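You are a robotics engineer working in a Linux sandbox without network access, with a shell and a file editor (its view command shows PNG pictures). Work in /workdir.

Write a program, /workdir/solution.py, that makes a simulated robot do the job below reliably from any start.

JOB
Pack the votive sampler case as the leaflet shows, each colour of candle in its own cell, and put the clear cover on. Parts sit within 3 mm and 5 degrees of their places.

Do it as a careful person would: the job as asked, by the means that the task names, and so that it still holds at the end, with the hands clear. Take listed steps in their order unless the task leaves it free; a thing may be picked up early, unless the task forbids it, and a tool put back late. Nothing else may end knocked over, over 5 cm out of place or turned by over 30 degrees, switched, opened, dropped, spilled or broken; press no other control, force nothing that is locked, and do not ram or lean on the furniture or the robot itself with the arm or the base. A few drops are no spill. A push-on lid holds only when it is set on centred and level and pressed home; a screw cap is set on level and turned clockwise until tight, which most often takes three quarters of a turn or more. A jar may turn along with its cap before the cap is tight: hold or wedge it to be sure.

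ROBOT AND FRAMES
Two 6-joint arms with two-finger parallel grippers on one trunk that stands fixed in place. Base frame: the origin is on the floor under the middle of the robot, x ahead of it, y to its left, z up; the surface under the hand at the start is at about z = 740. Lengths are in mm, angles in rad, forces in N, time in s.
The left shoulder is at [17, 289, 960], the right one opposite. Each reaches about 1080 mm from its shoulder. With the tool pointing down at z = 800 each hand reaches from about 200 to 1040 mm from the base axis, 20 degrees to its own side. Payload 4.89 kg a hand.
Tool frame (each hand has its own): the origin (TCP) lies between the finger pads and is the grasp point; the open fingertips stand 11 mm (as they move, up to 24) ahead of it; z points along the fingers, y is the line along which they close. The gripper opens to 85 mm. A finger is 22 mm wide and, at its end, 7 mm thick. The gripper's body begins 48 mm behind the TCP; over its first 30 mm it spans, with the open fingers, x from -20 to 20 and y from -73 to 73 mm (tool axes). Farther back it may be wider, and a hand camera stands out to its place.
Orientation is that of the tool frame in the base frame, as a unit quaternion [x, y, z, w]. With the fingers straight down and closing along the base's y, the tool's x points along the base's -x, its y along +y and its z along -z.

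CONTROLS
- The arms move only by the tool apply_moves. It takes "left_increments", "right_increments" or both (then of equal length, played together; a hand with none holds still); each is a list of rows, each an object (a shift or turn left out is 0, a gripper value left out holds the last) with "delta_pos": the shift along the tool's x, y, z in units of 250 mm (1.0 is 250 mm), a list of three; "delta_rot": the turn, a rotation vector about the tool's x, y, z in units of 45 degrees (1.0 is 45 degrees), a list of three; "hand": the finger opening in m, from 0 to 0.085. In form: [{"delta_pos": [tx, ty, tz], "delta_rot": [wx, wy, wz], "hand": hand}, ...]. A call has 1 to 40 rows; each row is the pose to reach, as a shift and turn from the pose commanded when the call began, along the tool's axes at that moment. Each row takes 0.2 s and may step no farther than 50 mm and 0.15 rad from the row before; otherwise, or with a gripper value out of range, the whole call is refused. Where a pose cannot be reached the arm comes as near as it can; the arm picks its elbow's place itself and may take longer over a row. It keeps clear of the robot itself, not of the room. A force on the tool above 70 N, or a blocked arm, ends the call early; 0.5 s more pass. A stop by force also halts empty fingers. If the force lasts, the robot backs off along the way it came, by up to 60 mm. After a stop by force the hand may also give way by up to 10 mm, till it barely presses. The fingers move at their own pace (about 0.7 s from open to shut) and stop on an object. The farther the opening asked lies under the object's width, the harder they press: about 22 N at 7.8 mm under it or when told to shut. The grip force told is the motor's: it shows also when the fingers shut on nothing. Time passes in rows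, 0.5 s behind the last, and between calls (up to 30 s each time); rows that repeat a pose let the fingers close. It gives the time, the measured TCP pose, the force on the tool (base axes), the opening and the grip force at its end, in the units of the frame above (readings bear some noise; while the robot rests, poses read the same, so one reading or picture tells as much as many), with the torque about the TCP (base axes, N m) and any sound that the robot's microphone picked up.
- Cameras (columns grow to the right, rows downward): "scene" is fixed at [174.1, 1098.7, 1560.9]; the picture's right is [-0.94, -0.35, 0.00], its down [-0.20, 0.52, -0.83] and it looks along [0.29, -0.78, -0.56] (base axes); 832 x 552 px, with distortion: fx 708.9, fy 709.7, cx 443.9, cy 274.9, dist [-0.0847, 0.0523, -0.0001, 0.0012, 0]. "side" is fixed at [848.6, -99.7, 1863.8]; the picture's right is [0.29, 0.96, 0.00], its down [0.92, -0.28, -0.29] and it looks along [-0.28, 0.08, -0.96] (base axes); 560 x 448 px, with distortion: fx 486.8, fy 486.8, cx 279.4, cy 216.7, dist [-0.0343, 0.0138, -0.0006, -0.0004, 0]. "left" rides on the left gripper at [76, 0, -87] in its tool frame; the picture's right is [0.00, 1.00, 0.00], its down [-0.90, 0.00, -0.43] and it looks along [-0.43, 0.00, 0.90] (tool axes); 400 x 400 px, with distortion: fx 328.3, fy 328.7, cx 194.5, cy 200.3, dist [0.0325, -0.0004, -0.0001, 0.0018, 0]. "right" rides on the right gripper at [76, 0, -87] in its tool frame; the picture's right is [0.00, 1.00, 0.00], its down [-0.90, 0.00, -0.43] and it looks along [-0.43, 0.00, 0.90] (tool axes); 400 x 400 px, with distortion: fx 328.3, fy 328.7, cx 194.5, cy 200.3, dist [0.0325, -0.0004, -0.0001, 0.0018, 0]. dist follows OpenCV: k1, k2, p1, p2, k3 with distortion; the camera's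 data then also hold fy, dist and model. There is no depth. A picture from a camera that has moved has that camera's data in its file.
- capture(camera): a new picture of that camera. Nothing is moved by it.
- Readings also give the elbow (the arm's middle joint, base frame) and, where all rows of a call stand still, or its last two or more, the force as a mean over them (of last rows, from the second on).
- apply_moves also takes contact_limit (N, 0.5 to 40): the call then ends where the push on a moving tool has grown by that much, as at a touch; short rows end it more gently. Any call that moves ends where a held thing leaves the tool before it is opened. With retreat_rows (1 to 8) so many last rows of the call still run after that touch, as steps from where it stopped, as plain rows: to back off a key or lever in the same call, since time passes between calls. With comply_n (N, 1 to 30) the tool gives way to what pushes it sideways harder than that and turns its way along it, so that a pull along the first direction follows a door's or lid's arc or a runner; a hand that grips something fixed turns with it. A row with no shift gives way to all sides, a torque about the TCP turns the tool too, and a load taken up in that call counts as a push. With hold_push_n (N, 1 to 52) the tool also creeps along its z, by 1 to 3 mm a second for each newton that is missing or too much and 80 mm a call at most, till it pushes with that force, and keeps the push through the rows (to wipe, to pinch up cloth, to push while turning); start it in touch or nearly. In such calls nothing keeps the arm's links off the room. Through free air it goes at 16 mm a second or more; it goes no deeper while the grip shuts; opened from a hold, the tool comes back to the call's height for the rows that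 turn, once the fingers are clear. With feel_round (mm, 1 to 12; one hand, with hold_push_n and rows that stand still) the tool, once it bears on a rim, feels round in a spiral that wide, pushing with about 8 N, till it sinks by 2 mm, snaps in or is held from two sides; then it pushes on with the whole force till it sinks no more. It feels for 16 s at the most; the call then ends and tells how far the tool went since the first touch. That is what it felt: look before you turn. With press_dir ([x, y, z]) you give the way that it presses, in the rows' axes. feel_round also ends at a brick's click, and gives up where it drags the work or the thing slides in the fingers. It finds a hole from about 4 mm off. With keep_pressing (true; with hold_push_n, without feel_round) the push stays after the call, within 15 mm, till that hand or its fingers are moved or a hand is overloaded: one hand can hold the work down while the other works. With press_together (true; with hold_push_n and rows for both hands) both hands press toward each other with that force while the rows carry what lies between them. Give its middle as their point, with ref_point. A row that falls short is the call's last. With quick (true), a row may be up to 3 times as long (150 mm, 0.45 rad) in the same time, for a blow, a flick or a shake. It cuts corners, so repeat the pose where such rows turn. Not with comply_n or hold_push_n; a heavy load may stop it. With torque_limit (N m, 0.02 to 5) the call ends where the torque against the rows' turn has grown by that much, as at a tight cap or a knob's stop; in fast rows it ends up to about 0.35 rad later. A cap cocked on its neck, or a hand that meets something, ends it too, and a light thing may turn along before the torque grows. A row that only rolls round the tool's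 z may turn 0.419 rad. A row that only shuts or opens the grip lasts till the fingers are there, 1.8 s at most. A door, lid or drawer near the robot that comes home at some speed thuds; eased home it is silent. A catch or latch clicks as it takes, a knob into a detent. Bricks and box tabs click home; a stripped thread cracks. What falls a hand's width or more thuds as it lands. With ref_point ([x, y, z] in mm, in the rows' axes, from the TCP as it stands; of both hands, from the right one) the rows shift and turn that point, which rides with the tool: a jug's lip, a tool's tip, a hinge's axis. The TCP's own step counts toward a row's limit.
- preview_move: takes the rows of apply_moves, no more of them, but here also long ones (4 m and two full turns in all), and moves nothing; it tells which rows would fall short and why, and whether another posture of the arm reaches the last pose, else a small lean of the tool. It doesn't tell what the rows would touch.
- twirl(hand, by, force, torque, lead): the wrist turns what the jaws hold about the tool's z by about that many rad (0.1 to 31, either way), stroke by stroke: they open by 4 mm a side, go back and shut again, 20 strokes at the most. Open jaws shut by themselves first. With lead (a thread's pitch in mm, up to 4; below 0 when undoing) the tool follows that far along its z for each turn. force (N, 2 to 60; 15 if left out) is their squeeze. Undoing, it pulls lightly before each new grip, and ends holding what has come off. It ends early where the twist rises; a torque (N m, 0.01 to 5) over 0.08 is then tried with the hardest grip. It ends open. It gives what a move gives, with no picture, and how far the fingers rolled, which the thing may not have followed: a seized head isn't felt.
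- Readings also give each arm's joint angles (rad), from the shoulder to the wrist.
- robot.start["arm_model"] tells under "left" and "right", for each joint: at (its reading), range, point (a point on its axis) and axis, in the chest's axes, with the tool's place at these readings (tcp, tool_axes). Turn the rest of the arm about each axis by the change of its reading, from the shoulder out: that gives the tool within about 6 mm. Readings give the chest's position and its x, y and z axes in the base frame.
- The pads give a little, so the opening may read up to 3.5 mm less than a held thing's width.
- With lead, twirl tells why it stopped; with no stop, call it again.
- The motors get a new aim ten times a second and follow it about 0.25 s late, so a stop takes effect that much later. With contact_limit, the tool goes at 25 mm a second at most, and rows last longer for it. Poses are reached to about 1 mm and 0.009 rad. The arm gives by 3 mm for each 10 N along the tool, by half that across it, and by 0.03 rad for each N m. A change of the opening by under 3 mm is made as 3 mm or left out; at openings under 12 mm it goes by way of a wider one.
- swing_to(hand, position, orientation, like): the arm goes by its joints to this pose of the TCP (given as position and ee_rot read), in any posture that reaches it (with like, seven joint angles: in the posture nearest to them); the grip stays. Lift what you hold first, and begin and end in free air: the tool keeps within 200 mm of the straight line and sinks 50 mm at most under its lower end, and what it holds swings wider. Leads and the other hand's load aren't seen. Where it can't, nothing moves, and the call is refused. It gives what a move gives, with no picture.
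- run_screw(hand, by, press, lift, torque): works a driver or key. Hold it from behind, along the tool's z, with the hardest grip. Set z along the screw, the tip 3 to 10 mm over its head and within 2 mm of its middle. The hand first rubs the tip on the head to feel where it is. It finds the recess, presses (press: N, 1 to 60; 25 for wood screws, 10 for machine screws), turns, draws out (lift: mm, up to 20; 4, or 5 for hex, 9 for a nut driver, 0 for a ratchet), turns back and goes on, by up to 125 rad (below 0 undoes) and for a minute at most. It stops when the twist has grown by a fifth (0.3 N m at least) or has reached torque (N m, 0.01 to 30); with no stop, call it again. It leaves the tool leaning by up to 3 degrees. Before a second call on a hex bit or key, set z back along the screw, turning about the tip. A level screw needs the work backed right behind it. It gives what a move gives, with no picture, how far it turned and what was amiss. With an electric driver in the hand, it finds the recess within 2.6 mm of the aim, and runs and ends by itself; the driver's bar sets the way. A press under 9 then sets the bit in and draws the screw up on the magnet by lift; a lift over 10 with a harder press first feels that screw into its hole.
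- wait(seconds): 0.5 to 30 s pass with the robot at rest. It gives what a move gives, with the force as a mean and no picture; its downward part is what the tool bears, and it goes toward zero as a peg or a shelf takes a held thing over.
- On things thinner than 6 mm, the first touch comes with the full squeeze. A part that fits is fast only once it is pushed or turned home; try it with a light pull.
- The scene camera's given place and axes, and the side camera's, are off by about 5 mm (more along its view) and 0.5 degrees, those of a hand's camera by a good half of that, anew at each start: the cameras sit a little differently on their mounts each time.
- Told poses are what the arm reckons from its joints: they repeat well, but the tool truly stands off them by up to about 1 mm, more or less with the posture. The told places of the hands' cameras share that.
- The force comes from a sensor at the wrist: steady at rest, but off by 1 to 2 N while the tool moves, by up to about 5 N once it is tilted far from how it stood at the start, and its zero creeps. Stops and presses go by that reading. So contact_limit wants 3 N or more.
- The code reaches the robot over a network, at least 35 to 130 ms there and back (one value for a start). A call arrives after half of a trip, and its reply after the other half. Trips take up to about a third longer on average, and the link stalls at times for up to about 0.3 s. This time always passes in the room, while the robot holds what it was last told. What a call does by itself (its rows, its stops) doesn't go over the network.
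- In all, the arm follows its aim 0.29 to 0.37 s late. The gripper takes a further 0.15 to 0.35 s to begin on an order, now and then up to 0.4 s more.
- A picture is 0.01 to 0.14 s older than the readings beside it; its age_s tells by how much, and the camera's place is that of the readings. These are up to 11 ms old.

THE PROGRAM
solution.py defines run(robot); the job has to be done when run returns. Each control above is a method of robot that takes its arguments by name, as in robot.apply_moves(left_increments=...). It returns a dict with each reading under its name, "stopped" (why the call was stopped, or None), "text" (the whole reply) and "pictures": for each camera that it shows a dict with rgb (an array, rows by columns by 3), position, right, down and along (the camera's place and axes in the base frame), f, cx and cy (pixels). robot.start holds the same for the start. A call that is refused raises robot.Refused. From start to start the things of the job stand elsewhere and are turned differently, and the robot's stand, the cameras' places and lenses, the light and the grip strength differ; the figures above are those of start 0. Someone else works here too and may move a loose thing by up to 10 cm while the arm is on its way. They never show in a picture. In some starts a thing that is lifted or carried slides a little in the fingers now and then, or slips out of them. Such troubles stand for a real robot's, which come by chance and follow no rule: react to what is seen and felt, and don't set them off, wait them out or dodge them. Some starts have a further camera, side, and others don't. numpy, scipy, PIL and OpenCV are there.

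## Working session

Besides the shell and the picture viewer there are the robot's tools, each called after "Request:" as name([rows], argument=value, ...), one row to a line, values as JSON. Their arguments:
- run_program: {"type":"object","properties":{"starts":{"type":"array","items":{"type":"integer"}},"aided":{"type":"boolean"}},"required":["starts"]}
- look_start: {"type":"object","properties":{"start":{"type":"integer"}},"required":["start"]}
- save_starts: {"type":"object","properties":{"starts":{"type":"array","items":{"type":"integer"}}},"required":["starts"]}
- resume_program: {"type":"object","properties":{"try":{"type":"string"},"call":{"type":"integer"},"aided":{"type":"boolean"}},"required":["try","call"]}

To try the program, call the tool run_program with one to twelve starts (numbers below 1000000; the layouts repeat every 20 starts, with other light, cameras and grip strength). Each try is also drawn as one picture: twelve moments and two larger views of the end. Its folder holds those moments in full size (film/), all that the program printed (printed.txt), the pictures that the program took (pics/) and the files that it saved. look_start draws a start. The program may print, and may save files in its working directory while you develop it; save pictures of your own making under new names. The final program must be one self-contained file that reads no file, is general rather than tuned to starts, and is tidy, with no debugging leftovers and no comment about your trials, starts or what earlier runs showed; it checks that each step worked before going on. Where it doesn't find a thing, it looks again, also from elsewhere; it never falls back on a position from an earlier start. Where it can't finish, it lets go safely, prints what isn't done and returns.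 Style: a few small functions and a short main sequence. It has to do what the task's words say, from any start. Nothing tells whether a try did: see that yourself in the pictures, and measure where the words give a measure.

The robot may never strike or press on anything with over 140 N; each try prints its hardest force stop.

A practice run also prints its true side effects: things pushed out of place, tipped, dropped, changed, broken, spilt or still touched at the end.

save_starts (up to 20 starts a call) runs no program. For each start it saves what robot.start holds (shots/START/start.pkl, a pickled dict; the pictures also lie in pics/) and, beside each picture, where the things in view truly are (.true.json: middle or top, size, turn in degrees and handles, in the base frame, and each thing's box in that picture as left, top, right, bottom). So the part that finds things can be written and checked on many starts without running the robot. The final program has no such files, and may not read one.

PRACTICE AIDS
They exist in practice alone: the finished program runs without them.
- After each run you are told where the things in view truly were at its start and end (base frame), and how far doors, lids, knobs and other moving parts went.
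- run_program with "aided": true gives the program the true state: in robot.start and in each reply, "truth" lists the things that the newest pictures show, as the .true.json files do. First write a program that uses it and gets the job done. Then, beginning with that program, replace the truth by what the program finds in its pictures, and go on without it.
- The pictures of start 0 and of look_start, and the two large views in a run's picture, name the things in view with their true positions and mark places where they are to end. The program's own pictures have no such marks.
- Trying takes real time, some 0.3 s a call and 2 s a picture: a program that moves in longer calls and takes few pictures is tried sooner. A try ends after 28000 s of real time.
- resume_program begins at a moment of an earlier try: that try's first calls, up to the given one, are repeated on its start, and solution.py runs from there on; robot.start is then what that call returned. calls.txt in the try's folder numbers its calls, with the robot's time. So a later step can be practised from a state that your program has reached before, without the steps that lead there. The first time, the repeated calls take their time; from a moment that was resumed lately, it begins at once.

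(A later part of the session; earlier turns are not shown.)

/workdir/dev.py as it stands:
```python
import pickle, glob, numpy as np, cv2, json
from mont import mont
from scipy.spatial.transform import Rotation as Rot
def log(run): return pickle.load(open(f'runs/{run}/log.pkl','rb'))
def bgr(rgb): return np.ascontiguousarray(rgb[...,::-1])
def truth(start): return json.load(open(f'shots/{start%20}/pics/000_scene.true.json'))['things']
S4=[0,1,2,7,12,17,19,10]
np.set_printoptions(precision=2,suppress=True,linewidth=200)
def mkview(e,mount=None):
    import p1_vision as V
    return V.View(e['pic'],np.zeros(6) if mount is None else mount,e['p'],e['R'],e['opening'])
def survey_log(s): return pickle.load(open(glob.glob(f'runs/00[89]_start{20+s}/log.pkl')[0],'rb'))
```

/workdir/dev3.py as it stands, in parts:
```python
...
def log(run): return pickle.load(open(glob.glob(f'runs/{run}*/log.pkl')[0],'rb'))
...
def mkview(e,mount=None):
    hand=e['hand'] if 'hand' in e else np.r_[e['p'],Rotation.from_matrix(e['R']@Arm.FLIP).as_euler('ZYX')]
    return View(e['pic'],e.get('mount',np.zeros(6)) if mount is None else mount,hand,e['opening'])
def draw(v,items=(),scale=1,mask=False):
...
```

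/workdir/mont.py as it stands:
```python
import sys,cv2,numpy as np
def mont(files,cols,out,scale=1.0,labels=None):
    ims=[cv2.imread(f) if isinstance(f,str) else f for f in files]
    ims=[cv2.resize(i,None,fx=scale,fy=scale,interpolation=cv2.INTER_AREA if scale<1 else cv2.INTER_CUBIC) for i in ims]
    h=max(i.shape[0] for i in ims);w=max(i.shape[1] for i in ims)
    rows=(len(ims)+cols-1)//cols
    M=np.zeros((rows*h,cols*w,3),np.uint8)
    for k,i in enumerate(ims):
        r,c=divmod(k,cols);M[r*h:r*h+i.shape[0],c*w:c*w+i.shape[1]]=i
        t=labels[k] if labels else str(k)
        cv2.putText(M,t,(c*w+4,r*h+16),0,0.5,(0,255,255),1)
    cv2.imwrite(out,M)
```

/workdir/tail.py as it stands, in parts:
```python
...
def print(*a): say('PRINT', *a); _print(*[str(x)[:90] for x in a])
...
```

```bash
cd /workdir && cat p2.py
```

```text
def measure(views, name, guess, slack):
    """The best fit from the guess and from places round it, as (pose, share of the outline on edges)."""
    best = guess, 0
    for shift in (0, *[1.3 * slack[0] * heading(k * np.pi / 3) for k in range(6)]):
        at, share, _ = fit(views, name, np.r_[guess[:3] + shift, guess[3:]], slack)
        best = max(best, (at, share), key=lambda found: found[1])
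        if share > .75:
            break
    return best


def standing(name, slack=6):
    """The slack of a thing that stands on a known level."""
    return slack, slack, 0, .008 * slack * (len(KINDS[name].half) - 1), 0, 0


# ---------------------------------------------------------------- the arms

class Setback(Exception):
    """A step didn't go as planned; the job goes on after a new look at the table."""


class Arm:
    """One arm.  Its aims are poses of the hand's frame; with pitch and roll at 0 the fingers point down."""
    FLIP = np.diag([-1.0, 1.0, -1.0])

    def __init__(self, robot, name):
        self.robot, self.name, self.reading = robot, name, robot.start
        self.side = 1 if name == 'left' else -1
        self.shoulder = np.array([60, 420 * self.side, 960])
        self.mount = np.zeros(6)
        self.load = self.hold = None

    def read(self, what):
        return np.array(self.reading[f'{self.name}_{what}'])

    @property
    def tool(self):
        return Rotation.from_quat(self.read('ee_rot')).as_matrix()

    @property
    def at(self):
        return np.r_[self.read('position'), Rotation.from_matrix(self.tool @ self.FLIP).as_euler('ZYX')]

    def azimuth(self, aim):
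        x, y, _ = place(242 * UP, aim) - self.shoulder
        return np.arctan2(y, x) + self.side * np.arcsin(min(1, 134 / np.hypot(x, y)))

    def posture(self, aim):
        """For an aim: by how much it overstretches the arm, the wrist's roll, and points round the wrist."""
        ahead, _, back = axes(aim).T
        wrist, across = place(242 * UP, aim), heading(self.azimuth(aim) + np.pi / 2)
        out = np.cross(across, back) / np.linalg.norm(np.cross(across, back))
        joint = wrist - 100 * out + 134 * self.side * across
        housing = [joint + 51 * self.side * across + 42 * k * out for k in (-1, 1)]
        return (np.linalg.norm(joint - self.shoulder) - 813, np.arctan2(ahead @ np.cross(back, out), ahead @ out),
                np.vstack([wrist + box(45, 45, -45), housing]))

    def within_reach(self, aim):
        return np.r_[aim[:3] - max(0, self.posture(aim)[0]) * heading(self.azimuth(aim)), aim[3:]]

    def play(self, rows, **limits):
        self.reading = self.robot.apply_moves(**{f'{self.name}_increments': rows}, **limits)
        return self.reading['stopped']

    def move(self, *aims, **limits):
        """Goes through the aims, the wrist turning the way its joint allows.  Returns why it stopped early, if it did."""
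        aims = np.array([self.at, *aims])
        aims[:, 3] = [self.azimuth(aim) + wrap(aim[3] - self.azimuth(aim)) for aim in aims]
        path = []
        for a, b in zip(aims, aims[1:]):
            count = 1 + int(max(np.linalg.norm((b - a)[:3]) / (8 if limits else 45), np.linalg.norm((b - a)[3:]) / .13))
            path += list(np.linspace(a, b, count + 1)[1:])
        path += path[-1:] * 2
        for first in range(0, len(path), 40):
            tcp, tool = self.at[:3], self.tool
            rows = [{'delta_pos': list((aim[:3] - tcp) @ tool / 250),
                     'delta_rot': list(Rotation.from_matrix(tool.T @ axes(aim) @ self.FLIP).as_rotvec() / (np.pi / 4))}
                    for aim in path[first:first + 40]]
            if stopped := self.play(rows, **limits):
                return stopped

    def go(self, *aims):
        """A move through free air, made good where it ends off its aim."""
        aims = [self.within_reach(aim) for aim in aims]
        stopped = self.move(*aims)
        if not stopped and np.linalg.norm((self.at - aims[-1])[:3]) > .7:
            stopped = self.move(aims[-1])
        if stopped:
            raise Setback(f'the {self.name} arm stopped: {stopped}')

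    def feel(self, aim, force=5):
        """Goes over the aim and slowly down to it, or to a touch.  Returns how far above the aim the hand is then."""
        if np.linalg.norm((self.at - aim)[:2]) > .4:
            self.go(np.r_[aim[:2], self.at[2], aim[3:]])
        self.move(aim, contact_limit=force)
        return self.at[2] - aim[2]

    def open(self, opening):
        self.play([{'hand': max(0, opening) / 1000}] * 3)

    def aim_for(self, goal):
        """The hand's pose that brings its load to the goal."""
        return absolute(relative(np.zeros(6), self.hold), goal)

    def release(self, level):
        """Lets the load stand on that level, and rises."""
        thing, self.load = self.load, None
        x, y, _, yaw, _, _ = absolute(self.hold, self.at)
        thing.at = pose(x, y, level, yaw)
        self.open(thing.kind.width + 9)
        self.go(raised(self.at, HOVER))

    def look(self):
        return View(self.robot.capture(camera=self.name)['pictures'][self.name], self.mount, self.at, self.read('opening'))


# ---------------------------------------------------------------- the room

class Thing:
    def __init__(self, name, at):
        self.name, self.kind, self.at = name, KINDS[name], at
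        self.round = len(self.kind.half) == 1
        self.packed = False

    def gap(self, points):
        """How far the points are from the room that it takes up."""
        inside = local(points, self.at)
        return np.maximum(outside(inside, self.kind.half), inside[..., 2] - self.kind.height)


class Room:
    """The table top, the walls behind it and to its right, and the leaflet that leans back on its stand."""

    def __init__(self, views):
        wood = plan_view(views, 'table', 0)
        labels, count = ndimage.label(ndimage.binary_opening(wood > .3, np.ones((9, 9))))
        if not count:
            raise Setback('the table is not to be seen')
        top = GRID[labels == np.bincount(labels[labels > 0]).argmax()]
        self.low, self.high = top.min(0), top.max(0)
        self.top = ((GRID >= self.low) & (GRID <= self.high)).all(2)
        paper = ndimage.uniform_filter(np.where(self.top, wood, 0), (141, 65))
        self.leaflet = GRID[np.unravel_index(paper.argmin(), paper.shape)] + (-98, 0, TABLE)

    def gap(self, points):
        x, y, z = np.moveaxis(points - self.leaflet, -1, 0)
        return np.min([np.max([.53 * z - .85 * x, np.abs(y) - 212, z - 270], 0),
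                       self.high[0] + 8 - points[..., 0], points[..., 1] - self.low[1] + 8], 0)

    def free(self, things, margin):
        """Where on the table nothing is nearer than the margin."""
        return self.top & (np.min([other.gap(GRID + UP * TABLE) for other in (self, *things)], 0) > margin)

    def lane(self, arm, aim):
        """The place nearest to the aim where the hand can travel and turn with any load."""
        out = np.array([min(aim[0], self.leaflet[0] - 110), max(aim[1], self.low[1] + 190)]) - arm.shoulder[:2]
        return np.r_[arm.shoulder[:2] + out * min(1, 860 / np.linalg.norm(out)), max(aim[2], 935), aim[3:]]


# ---------------------------------------------------------------- the job

HOVER = 75
BODY = np.vstack([box(20, 73, 48), corners((-100, -75, -50), (-22, 0, 22), (62,))])
SURVEY = {'left': [(380, 470, 0), (650, 480, 0), (780, 260, 0), (520, 300, 0), (620, 90, 0), (360, 140, 0)],
          'right': [(380, -340, -.9), (650, -340, -.7), (780, -260, 0), (520, -280, 0), (620, -90, 0), (360, -140, 0)]}


class Packer:
    def __init__(self, robot):
        self.arms = [Arm(robot, 'left'), Arm(robot, 'right')]
        self.room = self.case = None
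        self.things = []

    def park(self, arm):
        rest = pose(340, 370 * arm.side, 1060)
        if np.linalg.norm((arm.at - rest)[:3]) > 5:
            arm.go(*[self.room.lane(arm, arm.at)] if self.room else [], rest)

    def travel(self, arm, aim):
        self.park(next(other for other in self.arms if other is not arm))
        near = np.linalg.norm((arm.at - aim)[:2]) < 25 and abs(wrap(arm.at[3] - aim[3])) < .2
        arm.go(*[] if near else [self.room.lane(arm, arm.at), self.room.lane(arm, aim)], aim)

    def look(self, arm):
        """A picture of the room.  It also tells how a load sits between the fingers, where it may have slid or swung."""
        view = arm.look()
        if thing := arm.load:
            guess = absolute(arm.hold, arm.at)
            still = measure([view], thing.name, guess, (1, 1, 0, 0, 0, 0) if thing.name in RACK_SLOTS else (.1, .1, 0, 0, 0, 0))
            slid = measure([view], thing.name, guess, (4, 4, 6, 0, .1, 0))
            thing.at = slid[0] if slid[1] > max(still[1] + .3, .6) else still[0] if still[1] > .45 else guess
            arm.hold = relative(thing.at, arm.at) * (1, 1, 1, 0, 1, 0)
            view.blocked.append(place(thing.kind.outlines[0][0], thing.at))
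        return view

    def tour(self, arm, aims):
        """Pictures from high above the table."""
        for other in self.arms:
            if other is not arm or arm.at[2] < 930:
                self.park(other)
        if not arm.load:
            arm.open(85)
        views = []
        for aim in aims:
            arm.go(aim)
            views.append(self.look(arm))
        return views

    def calibrate(self, arm, views, case):
        """Corrects the camera's mount, so that views of the case from all sides agree."""
        aims = [pose(case[0] + x, case[1], z, arm.azimuth(case) + turn)
                for x, z, turn in ((0, 980, 0), (0, 935, 1.5), (40, 1020, -1.5), (0, 950, -2.8))]
        _, share, correction = fit(views + self.tour(arm, aims), 'case', case, standing('case', 10), (14, 8, 5, 3, 2, 2),
                                   mount_slack=(3, 3, 3, 1.2, 1.2, 1.2))
        if share < .6:
            raise Setback('the views of the case disagree')
        arm.mount += correction

    def find(self, views, name, count, known):
        """The likeliest things of that name, besides those known."""
        if name in RACK_SLOTS:
            rack = next(thing for thing in known if thing.name == 'rack')
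            guesses = [(0, absolute(pose(x, y, 6), rack.at)) for x, y in RACK_SLOTS[name]]
            guesses = [g for g in guesses if all(t.gap(g[1][:3]) > 12 for t in known if t is not rack)]
        else:
            guesses = spot(views, name, self.room.free(known, 10))[:count + 2]
        found = []
        for score, guess in guesses:
            nearest = sorted(views, key=lambda view: np.linalg.norm(view.eye + (100, 0, 0) - guess[:3]))[:4]
            at, share, _ = fit(nearest, name, guess, standing(name, 4), (5, 3, 2))
            found.append((score + share, at))
        if len(found) < count:
            raise Setback(f'the {name} is not to be seen')
        return [Thing(name, at) for _, at in sorted(found, key=lambda f: -f[0])[:count]]

    def take_stock(self):
        """Looks over the whole table for the case and for the parts that are neither in it nor in a hand."""
        tours = [self.tour(arm, [pose(x, y, 1080, yaw) for x, y, yaw in SURVEY[arm.name]]) for arm in self.arms]
        views = sum(tours, [])
        self.room = Room(views)
        case, = self.find(views, 'case', 1, [])
        for arm, own in list(zip(self.arms, tours))[::-1]:
            if not arm.mount.any():
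                self.calibrate(arm, own, case.at)
        front = self.case.at[3] if self.case else -np.pi / 2
        case.at[3] = front + wrap(case.at[3] - front, np.pi)
        inside = [thing for thing in self.things if thing is not self.case and self.case.gap(thing.at[:3]) < 0]
        for thing in inside:
            thing.at = absolute(relative(thing.at, self.case.at), case.at)
        self.case, self.things = case, [case, *inside]
        things = self.things + [arm.load for arm in self.arms if arm.load]
        for name in ('rack', *RACK_SLOTS, 'cover', *COLOURS, 'glass', 'jar'):
            if count := ['rack', *(name for name, _ in STEPS)].count(name) - sum(t.name == name for t in things):
                things += self.find(views, name, count, things)
        self.things = things

    def plan(self, arms, aims, thing):
        """The best (arm, aim, opening) of those that reach and keep clear, or None."""
        others = [t for t in self.things if t is not thing and t.name not in RACK_SLOTS and (t.round or t.gap(thing.at[:3]) > 0)]
        options = []
        for arm, aim, opening in product(arms, aims, thing.kind.width + np.array((20, 9))):
            _, roll, wrist = arm.posture(aim)
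            if abs(roll) < 2.85 and arm.posture(raised(aim, 25))[0] < 0:
                points = np.vstack([place(np.vstack([*fingers(opening)[:4], BODY]), aim), wrist])
                gap = min(other.gap(points).min() for other in (self.room, *others))
                cost = (60 * abs(aim[4]) - min(gap, 12) - .6 * opening + abs(wrap(aim[3] - arm.azimuth(aim)))
                        + np.linalg.norm(aim[:3] - arm.shoulder) / 100)
                options += [(cost, arm, aim, opening)] * bool(gap > 1)
        return min(options, key=lambda option: option[0])[1:] if options else None

    def grasps(self, thing):
        """Hand poses for gripping it; a round thing may be taken from any side, also with the hand leaning."""
        kind = thing.kind
        turns, leans = (24, (0, .25, .45, .6)) if thing.round else (2, (0,))
        for turn, lean in product(np.arange(turns) * 2 * np.pi / turns, leans):
            tips = absolute(pose(kind.grip[0], 0, kind.grip[1] - 10 * lean, 0, -lean), thing.at + pose(0, 0, 0, turn))
            yield absolute(pose(0, 0, fingertip(kind.width)), tips)

    def check(self, views, thing, slack=6):
        """Measures a standing thing anew.  Returns how far it was from where it was thought to be."""
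        at, share = measure(views, thing.name, thing.at, standing(thing.name, slack))
        if share < .45:
            raise Setback(f'the {thing.name} is not where it was')
        shift, thing.at = np.linalg.norm((at - thing.at)[:2]), at
        return shift

    def pick(self, thing):
        """Grips the thing and lifts it.  Returns the arm that holds it."""
        kind = thing.kind
        choice = self.plan(self.arms, list(self.grasps(thing)), thing)
        if not choice:
            raise Setback(f'the {thing.name} is out of reach')
        arm, aim, opening = choice
        thing.at[3] = aim[3]
        grasp = relative(aim, thing.at)
        self.travel(arm, raised(aim, HOVER))
        arm.open(opening)
        self.check([arm.look()], thing)
        arm.go(raised(absolute(grasp, thing.at), kind.height - kind.grip[1] + 16))
        if self.check([arm.look()], thing, 3) > 4:
            raise Setback(f'the {thing.name} has moved')
        if arm.feel(absolute(grasp, thing.at)) > 2:
            raise Setback(f'the fingers met something over the {thing.name}')
        arm.open(kind.width - 10)
        if not max(1, kind.width - 4) < arm.read('opening') < kind.width + 3:
            raise Setback(f'the fingers missed the {thing.name}')
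        arm.load, arm.hold = thing, relative(thing.at, arm.at) * (1, 0, 1, 0, 1, 0)
        arm.go(raised(arm.at, 30), raised(arm.at, HOVER))
        return arm

    def set_down(self, arm):
        """Stands the load on a free part of the table."""
        thing = arm.load
        free = ndimage.binary_erosion(self.room.free([t for t in self.things if t is not thing], thing.kind.half[0] + 10),
                                      iterations=12)
        easy = (arm.at[:3] + arm.shoulder + (500, -200 * arm.side, 0)) / 2
        for x, y, _ in sorted(GRID[::8, ::8][free[::8, ::8]], key=lambda spot: np.linalg.norm((spot - easy)[:2])):
            thing.at = pose(x, y, TABLE)
            again = self.plan([arm], list(self.grasps(thing)), thing)
            choice = self.plan([arm], [arm.aim_for(pose(x, y, TABLE, yaw)) for yaw in np.arange(-3, 3, .25)], thing)
            if choice and again and abs(again[1][4]) < .1:
                self.travel(arm, raised(choice[1], HOVER))
                arm.feel(raised(choice[1], -5))
                return arm.release(TABLE)
        raise Setback(f'there is no room for the {thing.name}')

    def insert(self, arm, seat):
        """Lowers the load into its seat and lets go.  Round things go in with the fingers in the cell's corners."""
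        thing, case = arm.load, self.case
        seats = [seat + pose(0, 0, 0, k * np.pi / 4) for k in ((1, 3, 5, 7) if thing.round else (0, 4))]
        seat = min(seats, key=lambda s: abs(wrap(s[3] + case.at[3] - arm.azimuth(case.at))))
        yaw = seat[3] + case.at[3]
        for nudge in (0, -.8, .8, -1.6, 1.6):
            self.travel(arm, pose(*case.at[:2] - 40 * heading(yaw)[:2], 945, yaw))
            views = [self.look(arm)]
            self.check(views, case)
            arm.go(raised(arm.aim_for(absolute(seat, case.at)), HOVER))
            arm.feel(raised(arm.aim_for(absolute(seat, case.at)), 42))
            views.append(self.look(arm))
            self.check(views, case, 1.5)
            goal = absolute(pose(nudge, 0, 0), absolute(seat, case.at))
            if arm.feel(raised(arm.aim_for(goal), -5)) - 5 < (26 if thing.name in RACK_SLOTS else 8):
                return arm.release(goal[2])
            arm.go(raised(arm.aim_for(goal), HOVER))
        raise Setback(f'the {thing.name} does not go in')

    def press_home(self, arm, thing, seat):
        """Presses on its top with shut fingers.  Returns whether that lies as low as it should."""
        goal = absolute(seat, self.case.at)
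        arm.open(0)
        for _ in range(3):
            heights = []
            for x in thing.kind.presses:
                top = pose(*place((x, 0, thing.kind.height + fingertip(0)), goal), arm.at[3])
                arm.go(raised(top, 36))
                heights.append(arm.feel(raised(top, -6), 12) - 6)
                arm.go(raised(top, 36))
            if np.abs(heights).max() < 2.5:
                return True
        return False

    def sits_right(self, arm, thing, seat):
        """Whether a round thing is seen in its seat."""
        views = [arm.look()]
        self.check(views, thing, 2)
        return np.linalg.norm((relative(thing.at, self.case.at) - seat)[:2]) < 2

    def pack(self, name, seat):
        """Brings a thing of that name into its seat, taking it up again if need be."""
        loose = [t for t in self.things if t.name == name and not t.packed]
        arm = next((arm for arm in self.arms if arm.load), None)
        thing = arm.load if arm else min(loose, key=lambda t: self.case.gap(t.at[:3]))
        for _ in range(4):
            if not (arm and arm.load):
                arm = self.pick(thing)
            if thing.round and abs(arm.hold[4]) > .15:
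                self.set_down(arm)
                continue
            self.insert(arm, seat)
            thing.packed = (self.sits_right if thing.round else self.press_home)(arm, thing, seat)
            if thing.packed:
                return
        raise Setback(f'the {name} does not sit right')

    def back_off(self):
        """Takes the hands clear."""
        for arm in self.arms:
            if arm.load and arm.read('opening') < max(1, arm.load.kind.width - 4):
                self.things.remove(arm.load)
                arm.load = None
            if arm.at[2] < 860:
                if not arm.load:
                    arm.open(min(85, arm.read('opening') + 8))
                arm.go(raised(arm.at, HOVER))
            self.park(arm)


def run(robot):
    packer, steps = Packer(robot), list(STEPS)
    for _ in range(4):
        try:
            packer.back_off()
            if not steps:
                break
            packer.take_stock()
            while steps:
                packer.pack(*steps[0])
                steps.pop(0)
        except Setback as setback:
            print('Setback:', setback)
    print('Not packed: ' + ', '.join(name for name, _ in steps) if steps else 'The case is packed and covered.')
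```

```bash
cd /workdir && cat tail.py mk.sh dev3.py && ls runs
```

```text
# ======== development hooks
import pickle, time, traceback, functools
np.set_printoptions(precision=1, suppress=True, linewidth=200)
LOG, STATE = [], dict(t=0, call=0, ctx=[], truth=None)
TRACE = []
def say(*a): TRACE.append(' '.join(map(str, ['%4.0f c%-3d' % (STATE['t'], STATE['call']), *a])))
_print = print
def print(*a): say('PRINT', *a); _print(*[str(x)[:90] for x in a])
def fmt(at): return '(%.1f %.1f %.1f | %.1f %.1f %.1f)' % (*at[:3], *np.degrees(at[3:6]))
def trace(cls, name, show=None):
    f = getattr(cls, name)
    @functools.wraps(f)
    def g(self, *a, **k):
        STATE['ctx'].append(name)
        try: r = f(self, *a, **k)
        finally: STATE['ctx'].pop()
        if show: show(self, r, *a, **k)
        return r
    setattr(cls, name, g)
_play = Arm.play
def play(self, rows, **k):
    r = _play(self, rows, **k); STATE['t'] = self.reading['time_s']; STATE['call'] += 1
    snd = [l for l in self.reading['text'].split('\n') if 'sound' in l.lower() or 'heard' in l.lower()]
    if snd or (r and 'changed by as much' not in r): say('!! STOP', STATE['ctx'], r, snd, fmt(self.at), self.read('opening'))
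    return r
Arm.play = play
def look(self):
    r = self.robot.capture(camera=self.name); STATE['call'] += 1
    v = View(r['pictures'][self.name], self.mount, self.at, self.read('opening'))
    t = r.get('truth'); t = t['things'] if isinstance(t, dict) else t
    v.entry = dict(tag='/'.join(STATE['ctx']), side=self.name, pic=v.picture, hand=self.at, opening=self.read('opening'), mount=self.mount, truth=t, fits=[], n=len(LOG), call=STATE['call'], load=self.load and (self.load.name, self.hold))
    LOG.append(v.entry)
    return v
Arm.look = look
TRUE = {'case': 'sampler case', 'glass': 'votive glass', **{c: 'votive candle' for c in COLOURS}}
def err(entry, name, at):
    ts = [t for t in entry['truth'] or [] if t['name'] == TRUE.get(name, name)]
    if not ts: return ''
    mid = place((0, 0, 27 if name in COLOURS else KINDS[name].height / 2), at)
    t = min(ts, key=lambda t: np.linalg.norm(mid - t['centre']))
    d = mid - t['centre']
    return ' err %s tilt %s' % (d @ axes(pose(0, 0, 0, entry['hand'][3])), t['tilt']) if np.linalg.norm(d) < 35 else ''
_measure = measure
def measure(views, name, guess, slack):
    at, q = _measure(views, name, guess, slack)
    e = views[-1].entry; e['fits'].append(dict(name=name, guess=guess.copy(), at=at.copy(), q=q, slack=slack, blocked=list(views[-1].blocked), ns=[v.entry['n'] for v in views]))
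    say('   #%d %s %s q%.2f d%s%s' % (e['n'], name, fmt(at), q, np.r_[local(at[:3], guess), np.degrees(at[3:5] - guess[3:5])], err(e, name, at)))
    return at, q
trace(Arm, 'feel', lambda s, r, aim, force=5: say('   feel %.1f %s F%s' % (r, 'touch' if s.reading['stopped'] else '', s.read('force'))))
trace(Packer, 'take_stock', lambda s, r, *a: say('stock', s.room.low, s.room.high, s.room.leaflet, [a.mount for a in s.arms], ' '.join('%s%s' % (t.name, t.at[:2].round()) for t in s.things)))
trace(Packer, 'pick', lambda s, r, t: say('picked', t.name, r.name, fmt(r.at), r.read('opening')))
for n in ('tour', 'calibrate', 'insert', 'back_off'): trace(Packer, n)
trace(Packer, 'set_down', lambda s, r, a: say('set down', fmt(a.at)))
for n in ('sits_right', 'press_home'): trace(Packer, n, lambda s, r, a, t, seat: say('seated', t.name, r, (relative(t.at, s.case.at) - seat)[:2]))
trace(Packer, 'pack')
_run = run
def run(robot):
    try: _run(robot)
    except Exception: say(traceback.format_exc()); _print(traceback.format_exc()[-600:])
    finally: pickle.dump(LOG, open('log.pkl', 'wb')); say('END cpu %.0f' % time.process_time()); open('trace.txt', 'w').write('\n'.join(TRACE) + '\n')
cd /workdir; cat p1.py p2.py > prog.py; cat p1.py p2.py tail.py > solution.py; python3 -m py_compile solution.py
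import pickle, glob, json
from mont import mont
from prog import *
import prog
np.set_printoptions(precision=2,suppress=True,linewidth=200)
def log(run): return pickle.load(open(glob.glob(f'runs/{run}*/log.pkl')[0],'rb'))
def bgr(rgb): return np.ascontiguousarray(rgb[...,::-1])
def mkview(e,mount=None):
    hand=e['hand'] if 'hand' in e else np.r_[e['p'],Rotation.from_matrix(e['R']@Arm.FLIP).as_euler('ZYX')]
    return View(e['pic'],e.get('mount',np.zeros(6)) if mount is None else mount,hand,e['opening'])
def draw(v,items=(),scale=1,mask=False):
    im=bgr(v.picture['rgb']).copy()
    if mask:
        m=v.clear()<.5; im[m]=im[m]*.7+(40,0,0)
    im=cv2.resize(im,None,fx=scale,fy=scale,interpolation=cv2.INTER_CUBIC)
    for k,(name,at) in enumerate(items):
        uv=np.vstack([outline(v,h,np.r_[at,np.zeros(6)])[1] for h,c in KINDS[name].outlines])
        for q in (uv+.5)*scale-.5:
            if 0<=q[0]<im.shape[1]-1 and 0<=q[1]<im.shape[0]-1:
                i,j=int(round(q[1])),int(round(q[0])); im[i:i+1+(scale>1),j:j+1+(scale>1)]=[(0,255,0),(255,0,255),(0,255,255)][k%3]
    return im
def show(run,ns,cols=4,scale=1,out='v/a.png'):
    l=log(run); mont([draw(mkview(l[n]),[(f['name'],f['at']) for f in l[n]['fits']],scale) for n in ns],cols,out,labels=[str(n) for n in ns])
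def svs(s):
    M=pickle.load(open('mounts.pkl','rb'))
    l=pickle.load(open(glob.glob(f'runs/00[89]_start{20+s}/log.pkl')[0],'rb'))
    return [mkview(e,M[s,e['side']]) for e in l if e['tag']=='survey']
class Fake:
    start={}
def crop(v,items,c,r=80,sc=3):
    c=v.project(np.array(c,float)); im=draw(v,items,sc); im=cv2.copyMakeBorder(im,400,400,400,400,0)
    u,w=(c*sc+400).astype(int); return im[w-r*sc:w+r*sc,u-r*sc:u+r*sc]
def truepose(e,name,near):
    tn={'case':'sampler case','glass':'votive glass',**{c:'votive candle' for c in COLOURS}}.get(name,name)
    h=27 if name in COLOURS else KINDS[name].height/2
    ts=[t for t in e['truth'] if t['name']==tn]
    if not ts: return None
    t=min(ts,key=lambda t:np.linalg.norm(near[:3]+UP*h-t['centre']))
    if np.linalg.norm(near[:3]+UP*h-t['centre'])>25: return None
    return pose(*(t['centre']-UP*h),near[3]),t['tilt']
002_start0
003_start0
003_start1
004_start0
004_start1
004_start10
004_start12
004_start17
004_start19
004_start2
004_start7
005_start0
006_start1
007_start0
008_start20
008_start21
008_start22
008_start23
008_start24
008_start25
008_start26
008_start27
008_start28
008_start29
009_start30
009_start31
009_start32
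009_start33
009_start34
009_start35
009_start36
009_start37
009_start38
009_start39
010_start24
011_start40
012_start41
012_start44
012_start46
012_start47
013_start42
013_start43
013_start45
013_start48
013_start49
013_start50
013_start51
013_start52
013_start53
013_start54
013_start55
013_start56
```

```bash
cd /workdir && ls v | head -100; cat t_leaf.py | head -40; cat t_div.py; cat t_slip.py
```

```text
a.png
b.png
from dev import *
from p1_vision import *
from scipy.optimize import minimize
for s in (4,12,15):
    vs=[mkview(e) for e in survey_log(s) if e['tag']=='survey']
    def cost(x0,sl):
        Y,S=np.meshgrid(np.arange(-250,120,3.),np.arange(10,330,3.))
        P=np.dstack([x0+S*np.cos(sl),Y,745+S*np.sin(sl)]); A=[];W=[]
        for v in vs:
            uv=v.project(P); g=cv2.GaussianBlur(v.tint[...,2],(0,0),1.5)-cv2.GaussianBlur(v.tint[...,2],(0,0),8); A.append(sample(g,uv)); W.append(sample(v.clear,uv)>.99)
        A=np.array(A)*np.array(W); return ((A.sum(0)**2).sum()-(A**2).sum())
    r=max((cost(x0,np.radians(a)),x0,a) for x0 in range(770,860,6) for a in range(30,70,4)); print(s,r)
from dev3 import *
import sys,re
rows=[]
for d in sorted(sum([glob.glob(f'runs/{a}*') for a in sys.argv[1:]],[])):
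    l=log(d[5:]); f=d+'/trace.txt' if glob.glob(d+'/trace.txt') else d+'/printed.txt'; tr=open(f).read().split('\n'); o=d[9:]+': '; k=0
    for e in l:
        if e['load'] and 'divider' in e['load'][0] and e['tag'].endswith('insert') and e['hand'][2]<850 and k<6:
            name=e['load'][0]; fd=e['fits'][0]; fc=e['fits'][-1]; t=truepose(e,name,fd['at']); tc=truepose(e,'case',fc['at'])
            if t is None or tc is None or t[1]>1: continue
            A=axes(pose(0,0,0,e['hand'][3])); ed=(fd['at'][:3]-t[0][:3])@A; ec=(fc['at'][:3]-tc[0][:3])@A
            i=next(i for i,x in enumerate(tr) if '#%d case'%e['n'] in x); fe=[float(x.split('feel')[1].split()[0]) for x in tr[i+1:i+4] if 'feel' in x]
            nxt=tr[i+2]
            rows.append([name[0]=='l',ed[0],ec[0],ed[1],ec[1],fe[0]-5]); k+=1
            o+=' %s[%.1f %.1f]%.0f%s'%(name[0],ec[0]-ed[0],ec[1]-ed[1],fe[0]-5,'' if len(fe)<3 or 'feel' not in nxt else '/%.0f,%.0f'%(fe[1]-6,fe[2]-6))
    print(o)
r=np.array(rows); print('mean',r.mean(0),'sd',r.std(0)); print('long',r[r[:,0]==1].mean(0),'short',r[r[:,0]==0].mean(0))
from dev3 import *
import sys
for d in sorted(sum([glob.glob(f'runs/{a}*') for a in sys.argv[1:]],[])):
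    l=log(d[5:]); last=None
    for e in l:
        if e['load'] and e['truth']:
            name,hold=e['load']; g=absolute(hold,e['hand']); t=truepose(e,name,g)
            if t is None: continue
            dd=(t[0][:3]-g[:3])@axes(pose(0,0,0,e['hand'][3]))
            if (t[1]>=2 or abs(dd[2])>1.6 or abs(dd[0])>2) and e['tag'].endswith('insert'):
                key=(name,t[1],round(dd[2]))
                if key!=last: print(d[5:],e['n'],name,'true-assumed',dd.round(1),'tilt',t[1],'open',e['opening'],[ '%.2f'%f['q'] for f in e['fits'][:2]], 'slid fit',np.r_[local(e['fits'][1]['at'][:3],g),np.degrees(e['fits'][1]['at'][4]-g[4])].round(1))
                last=key
```

```bash
cd /workdir && grep -n -A75 "picked long" runs/013_start56/trace.txt | cut -c1-170 | head -130
```

```text
5: 114 c67  picked long divider left (809.5 356.3 857.8 | -90.2 -0.1 0.4) 2.7
6- 120 c70     #22 long divider (532.5 -35.0 907.7 | -1.4 -0.2 -0.2) q0.92 d[0.5 0.4 0.  0.  0. ] err [ 0.4  0.1 -0.3] tilt 0
7- 120 c70     #22 long divider (533.0 -34.8 913.8 | -1.4 -0.9 -0.2) q0.91 d[ 1.1  0.5  6.1  0.  -0.7] err [0.8 0.2 5.8] tilt 0
8- 120 c70     #22 case (537.8 -33.7 740.0 | -1.5 0.0 0.0) q0.92 d[ 2.5  2.3  0.  -0.   0. ] err [-0.2  0.3  0. ] tilt 0
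9- 124 c72     feel -0.6  F[-0.4 -0.1  0. ]
10- 124 c73     #23 long divider (537.4 -33.8 786.4 | -1.4 0.1 0.1) q1.00 d[-0.3  0.1 -0.   0.   0. ] err [0.4 0.2 0.4] tilt 0
11- 124 c73     #23 long divider (538.1 -33.7 792.3 | -1.4 -1.1 0.1) q0.99 d[ 0.4  0.2  5.9  0.  -1.2] err [0.8 0.3 6.3] tilt 0
12- 124 c73     #23 case (537.8 -33.6 740.0 | -1.5 0.0 0.0) q0.83 d[0.  0.1 0.  0.  0. ] err [-0.2  0.3  0. ] tilt 0
13- 127 c75     feel 31.7 touch F[-0.4 -0.1 -0.6]
14- 131 c79     #24 long divider (535.0 -33.7 907.9 | -1.8 0.1 -0.1) q0.94 d[-0.  -0.3 -0.   0.   0. ] err [ 0.   0.3 -0.1] tilt 1
15- 131 c79     #24 long divider (535.2 -33.6 912.3 | -1.8 0.2 -0.1) q0.93 d[ 0.1 -0.2  4.4  0.   0.1] err [0.2 0.4 4.3] tilt 1
16- 131 c79     #24 case (537.6 -33.9 740.0 | -1.6 0.0 0.0) q0.90 d[-0.1 -0.3  0.  -0.1  0. ] err [-0.4  0.1  0. ] tilt 0
17- 137 c82     feel 0.2  F[-0.5 -0.6  0.4]
18- 137 c83     #25 long divider (537.4 -33.5 787.4 | -1.7 -0.4 0.0) q1.00 d[ 0.2  0.2 -0.   0.   0. ] err [0.3 0.5 0.4] tilt 0
19- 137 c83     #25 long divider (537.7 -33.4 791.7 | -1.7 -0.5 0.0) q1.00 d[ 0.5  0.3  4.3  0.  -0.2] err [0.5 0.6 4.7] tilt 0
20- 137 c83     #25 case (537.7 -33.8 740.0 | -1.5 0.0 0.0) q0.90 d[0.  0.1 0.  0.1 0. ] err [-0.3  0.2  0. ] tilt 0
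21- 142 c86     feel 22.9 touch F[ 0.1 -0.1  0.4]
22- 154 c94     feel 30.6 touch F[ 0.6 -0.5  1.6]
23- 162 c99     feel 9.2 touch F[-0.7 -0.5  1.8]
24- 170 c104    feel 30.4 touch F[1.4 0.1 1.4]
25- 176 c107    feel 9.5 touch F[0.2 0.1 2.1]
26- 183 c112    feel 30.4 touch F[ 0.1 -0.1  2.2]
27- 190 c116    feel 9.3 touch F[-0.4 -0.4  1.6]
28- 193 c118 seated long divider False [0.1 0. ]
29- 205 c124    #26 long divider (536.0 -34.1 745.0 | -1.2 0.0 0.0) q0.98 d[-1.8 -0.3  0.   0.1  0. ] err [ -1.   -0.1 -13. ] tilt 7
30- 207 c126    #27 long divider (535.8 -33.9 745.0 | -1.0 0.0 0.0) q0.76 d[-0.1  0.2  0.   0.2  0. ] err [ -1.2   0.  -13. ] tilt 7
31- 209 c127    feel -0.2  F[ 0.1  0.5 -0.2]
32: 214 c130 picked long divider right (498.9 -33.1 856.6 | -1.1 0.2 -0.2) 2.7
33- 216 c132    #28 long divider (534.9 -34.0 908.8 | -1.1 -0.3 0.0) q0.44 d[-0.1 -0.1  0.   0.   0. ] err [ -1.2  -0.  -13.2] tilt 6
34- 216 c132    #28 long divider (533.9 -34.2 922.8 | -1.1 7.0 0.0) q0.82 d[-1.  -0.3 14.   0.   7.4] err [-0.4 -0.3  0.7] tilt 6
35- 216 c132    #28 case (536.6 -33.4 740.0 | -1.5 0.0 0.0) q0.89 d[-1.1  0.4  0.   0.   0. ] err [-0.4  0.6  0. ] tilt 0
36- 223 c136    feel 0.2  F[-0.2 -0.1  0.1]
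37- 223 c137    #29 long divider (536.0 -33.4 786.9 | -1.3 0.4 0.2) q1.00 d[ 0.1  0.3 -0.   0.   0. ] err [ 0.1  0.5 -0.1] tilt 0
38- 223 c137    #29 long divider (536.0 -33.4 787.4 | -1.3 0.2 0.2) q1.00 d[ 0.1  0.3  0.5  0.  -0.2] err [0.  0.5 0.4] tilt 0
39- 223 c137    #29 case (536.6 -33.6 740.0 | -1.4 0.0 0.0) q0.90 d[-0.  -0.2  0.   0.1  0. ] err [-0.5  0.3  0. ] tilt 0
40- 228 c140    feel 12.2 touch F[0.  0.1 0.5]
41- 241 c148    feel 5.7 touch F[0.3 0.  1.9]
42- 249 c152    feel 5.9 touch F[ 0.6 -0.4  1.7]
43- 251 c154 seated long divider True [ 0.3 -0.4]
44- 263 c159    #30 short divider (769.0 254.5 746.0 | 89.9 0.0 0.0) q1.00 d[ 0.1 -0.1  0.  -0.2  0. ] err [ 0.5 -0.   0. ] tilt 0
45- 265 c162    #31 short divider (769.2 254.2 746.0 | 89.8 0.0 0.0) q0.98 d[-0.3 -0.1  0.  -0.1  0. ] err [ 0.2 -0.2  0. ] tilt 0
46- 270 c165    feel 0.1  F[-0.5 -0.4  0.3]
47- 275 c168 picked short divider left (769.5 275.8 858.5 | 89.6 -0.2 0.0) 2.7
48- 283 c171    #32 short divider (537.9 27.1 907.4 | -91.5 0.4 0.2) q0.94 d[ 1.4 -0.1  0.   0.   0. ] err [ 1.  -0.1  0.4] tilt 0
49- 283 c171    #32 short divider (537.9 26.1 909.1 | -91.5 -5.1 0.2) q0.91 d[ 2.4 -0.1  1.7  0.  -5.5] err [ 0.6 -0.2  2. ] tilt 0
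50- 283 c171    #32 case (536.4 -33.9 740.0 | -1.5 0.0 0.0) q0.88 d[-0.1 -0.2  0.  -0.1  0. ] err [-0.1 -0.6  0. ] tilt 0
51- 289 c174    feel -0.3  F[-0.3 -0.3  0.3]
52- 289 c175    #33 short divider (477.8 -30.5 786.7 | -91.5 0.1 0.4) q0.97 d[-1.4  0.3 -0.   0.   0. ] err [-0.5 -0.3 -0.3] tilt 0
53- 289 c175    #33 short divider (477.8 -31.5 787.5 | -91.5 -2.3 0.4) q0.95 d[-0.5  0.4  0.7  0.  -2.3] err [-0.1 -0.3  0.4] tilt 0
54- 289 c175    #33 case (536.6 -33.9 740.0 | -1.5 0.0 0.0) q0.86 d[ 0.1 -0.1  0.  -0.   0. ] err [-0.  -0.4  0. ] tilt 0
55- 294 c178    feel 4.9 touch F[-0.1 -0.5  1.1]
56- 305 c184    feel 5.4 touch F[-0.4 -0.4  2.2]
57- 313 c189    feel 5.4 touch F[-0.6 -0.2  2.1]
58- 316 c191 seated short divider True [ 0.2 -0. ]
59- 326 c195    #34 short divider (729.1 320.3 746.0 | 89.8 0.0 0.0) q1.00 d[-0.1 -0.2  0.  -0.2  0. ] err [ 0.3 -0.1  0. ] tilt 0
60- 328 c197    #35 short divider (729.1 320.4 746.0 | 89.7 0.0 0.0) q0.98 d[ 0.1  0.   0.  -0.   0. ] err [ 0.4 -0.1  0. ] tilt 0
61- 332 c199    feel -0.2  F[-0.5 -0.1  0.1]
62- 335 c201 picked short divider left (729.1 342.1 857.9 | 89.6 -0.4 -0.1) 2.7
63- 343 c204    #36 short divider (538.6 26.3 908.0 | -91.6 0.3 -0.1) q0.92 d[1.5 0.2 0.  0.  0. ] err [1.8 0.6 0. ] tilt 0
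64- 343 c204    #36 short divider (538.5 25.9 909.2 | -91.6 -4.5 -0.1) q0.93 d[ 1.9  0.2  1.2  0.  -4.9] err [1.  0.6 1.2] tilt 0
65- 343 c204    #36 case (536.8 -33.8 740.0 | -1.5 0.0 0.0) q0.93 d[ 0.2  0.1  0.  -0.   0. ] err [-0.2 -0.3  0. ] tilt 0
66- 348 c206    feel -0.4  F[-0.6  0.1  0. ]
67- 348 c207    #37 short divider (536.5 -32.8 786.6 | -91.6 0.0 0.1) q0.96 d[-0.9 -0.2  0.   0.   0. ] err [ 0.8 -0.5 -0.4] tilt 0
68- 348 c207    #37 short divider (536.5 -33.2 788.2 | -91.6 -3.3 0.1) q0.99 d[-0.4 -0.2  1.6  0.  -3.3] err [ 0.4 -0.5  1.2] tilt 0
69- 348 c207    #37 case (536.8 -33.9 740.0 | -1.5 0.0 0.0) q0.95 d[ 0.  -0.   0.   0.1  0. ] err [-0.1 -0.2  0. ] tilt 0
70- 351 c209    feel 30.7 touch F[-0.2 -0.3 -0.4]
71- 361 c215    feel 14.6 touch F[-0.6 -0.9  2.1]
72- 368 c220    feel 30.4 touch F[-0.3 -1.1  1.9]
73- 373 c223    feel 14.5 touch F[-0.5 -1.2  2. ]
74- 380 c228    feel 30.5 touch F[-0.4 -1.1  2.6]
75- 387 c232    feel 14.2 touch F[-0.5 -1.7  2.4]
76- 395 c238    feel 30.1 touch F[ 0.2 -1.3  2.5]
77- 397 c239 seated short divider False [ 0.4 -0.2]
78- 408 c244    #38 short divider (537.1 -29.1 745.0 | 88.5 0.0 0.0) q0.86 d[5.  0.3 0.  0.2 0. ] err [  0.9  -0.  -15. ] tilt 14
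79- 410 c246    #39 short divider (537.2 -29.5 745.0 | 88.6 0.0 0.0) q0.69 d[-0.4 -0.1  0.   0.1  0. ] err [  0.5  -0.2 -15. ] tilt 14
80- 414 c248    feel 0.3  F[-0.2  0.6  0.1]
81- 419 c251 picked short divider right (538.2 -7.8 857.4 | 88.5 0.2 -0.0) 2.7
82- 422 c254    #40 short divider (535.3 -95.2 907.7 | 88.5 0.1 -0.0) q0.71 d[-0.1 -0.2 -0.   0.   0. ] err [  0.8  -0.3 -15.3] tilt 14
83- 422 c254    #40 short divider (535.4 -90.8 919.8 | 88.5 -4.0 -0.0) q0.71 d[ 4.4 -0.2 12.1  0.  -4.1] err [ 4.2 -0.3 -3.2] tilt 14
84- 422 c254    #40 case (537.0 -31.3 740.0 | -1.3 0.0 0.0) q0.90 d[0.2 2.6 0.  0.2 0. ] err [0.7 0.  0. ] tilt 0
85- 427 c256    feel 0.2  F[-0.1  0.7  0.3]
86- 427 c257    #41 short divider (537.6 -33.0 787.2 | 89.1 -0.1 -0.2) q0.81 d[-1.5  0.   0.   0.   0. ] err [ -1.1  -0.6 -14.8] tilt 14
87- 427 c257    #41 short divider (537.6 -29.8 799.3 | 89.1 -7.0 -0.2) q0.80 d[ 1.7  0.  12.2  0.  -6.9] err [ 0.5 -0.5 -2.8] tilt 14
88- 427 c257    #41 case (537.0 -31.2 740.0 | -1.3 0.0 0.0) q0.79 d[-0.  0.  0.  0.  0.] err [0.8 0.  0. ] tilt 0
89- 431 c259    feel 5.1 touch F[0.3 0.5 1.3]
90- 440 c264    feel 15.3 touch F[-0.1 -0.4  2.7]
91- 450 c271    feel 31.2 touch F[-0.3  0.5  3.1]
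92- 455 c274    feel 15.2 touch F[-0.3 -0.5  2.6]
93- 460 c278    feel 31.1 touch F[-0.4  0.   2.8]
94- 467 c282    feel 14.8 touch F[-0.6 -0.3  2.3]
95- 473 c286    feel 30.8 touch F[-0.1 -0.4  2.8]
96- 475 c288 seated short divider False [-0.5 -0.1]
97- 479 c291    #42 short divider (536.6 -27.6 745.0 | 89.4 0.0 0.0) q0.97 d[ 3.7 -0.   0.   0.8  0. ] err [  0.4  -0.5 -15. ] tilt 14
98- 482 c294    #43 short divider (536.3 -27.9 745.0 | 89.7 0.0 0.0) q0.88 d[-0.3  0.3  0.   0.3  0. ] err [  0.1  -0.3 -15. ] tilt 14
99- 485 c296    feel 0.2  F[0.  0.6 0.3]
100- 490 c299 picked short divider right (536.6 -6.3 857.4 | 89.7 0.3 0.3) 2.7
101- 494 c302    #44 short divider (536.2 -92.8 908.3 | 88.9 -0.3 -0.2) q0.71 d[-0.1  0.   0.   0.   0. ] err [  0.1  -0.1 -15.7] tilt 15
102- 494 c302    #44 short divider (536.3 -86.0 913.9 | 88.9 5.9 -0.2) q0.70 d[6.8 0.  5.5 0.  6.2] err [  8.4  -0.1 -10.2] tilt 15
103- 494 c302    #44 case (535.9 -30.0 740.0 | -1.1 0.0 0.0) q0.77 d[-1.1  1.2  0.   0.1  0. ] err [1.  0.1 0. ] tilt 0
104- 499 c305    feel -0.4  F[-0.4  1.   0.4]
105- 499 c306    #45 short divider (536.0 -31.1 786.6 | 88.9 -0.1 0.2) q0.85 d[-1.3 -0.4  0.   0.   0. ] err [ -1.1  -0.1 -15.4] tilt 14
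106- 499 c306    #45 short divider (536.0 -28.8 797.2 | 88.9 -4.5 0.2) q0.79 d[ 1.  -0.4 10.6  0.  -4.5] err [ 0.  -0.1 -4.9] tilt 14
107- 499 c306    #45 case (535.9 -29.9 740.0 | -1.1 0.0 0.0) q0.72 d[-0.   0.1  0.   0.   0. ] err [1.1 0.1 0. ] tilt 0
```

```bash
cd /workdir && sed -n 70,76p runs/013_start56/calls.txt | cut -c1-200; sed -n 204,210p runs/013_start56/calls.txt | cut -c1-200; cat > t_x.py <<'E'
from dev3 import *
l=log('013_start56')
for n in (23,37):
    e=l[n]; print(n,e['call'],e['side'],e['hand'],e['load'],e['fits'][-1]['at'], np.degrees(e['fits'][-1]['at'][3]))
ims=[]
for n in (20,21,22,23,33,37):
    ims.append(draw(mkview(l[n]),[],2))
mont(ims,3,'v/a.png')
E
OMP_NUM_THREADS=1 python3 t_x.py
```

```text
70 119.8 s capture
71 121.4 s apply_moves
72 123.9 s apply_moves
73 124.0 s capture
74 125.4 s apply_moves
75 127.0 s apply_moves
76 128.5 s apply_moves
204 343.4 s capture
205 345.1 s apply_moves
206 347.6 s apply_moves
207 347.7 s capture
208 349.1 s apply_moves
209 350.8 s apply_moves
210 352.5 s apply_moves
23 73 left [500.9  -33.4  823.2   -0.02   0.     0.  ] ('long divider', array([ 36.73,   0.35, -36.85,   0.  ,   0.  ,  -0.  ])) [537.79 -33.65 740.    -0.03   0.     0.  ] -1.466355169404474
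37 207 left [535.8  -54.1  823.5   -1.6   -0.01   0.  ] ('short divider', array([-20.73,   0.23, -36.75,  -0.  ,   0.01,   0.  ])) [536.76 -33.85 740.    -0.03   0.     0.  ] -1.4751079057304326
```

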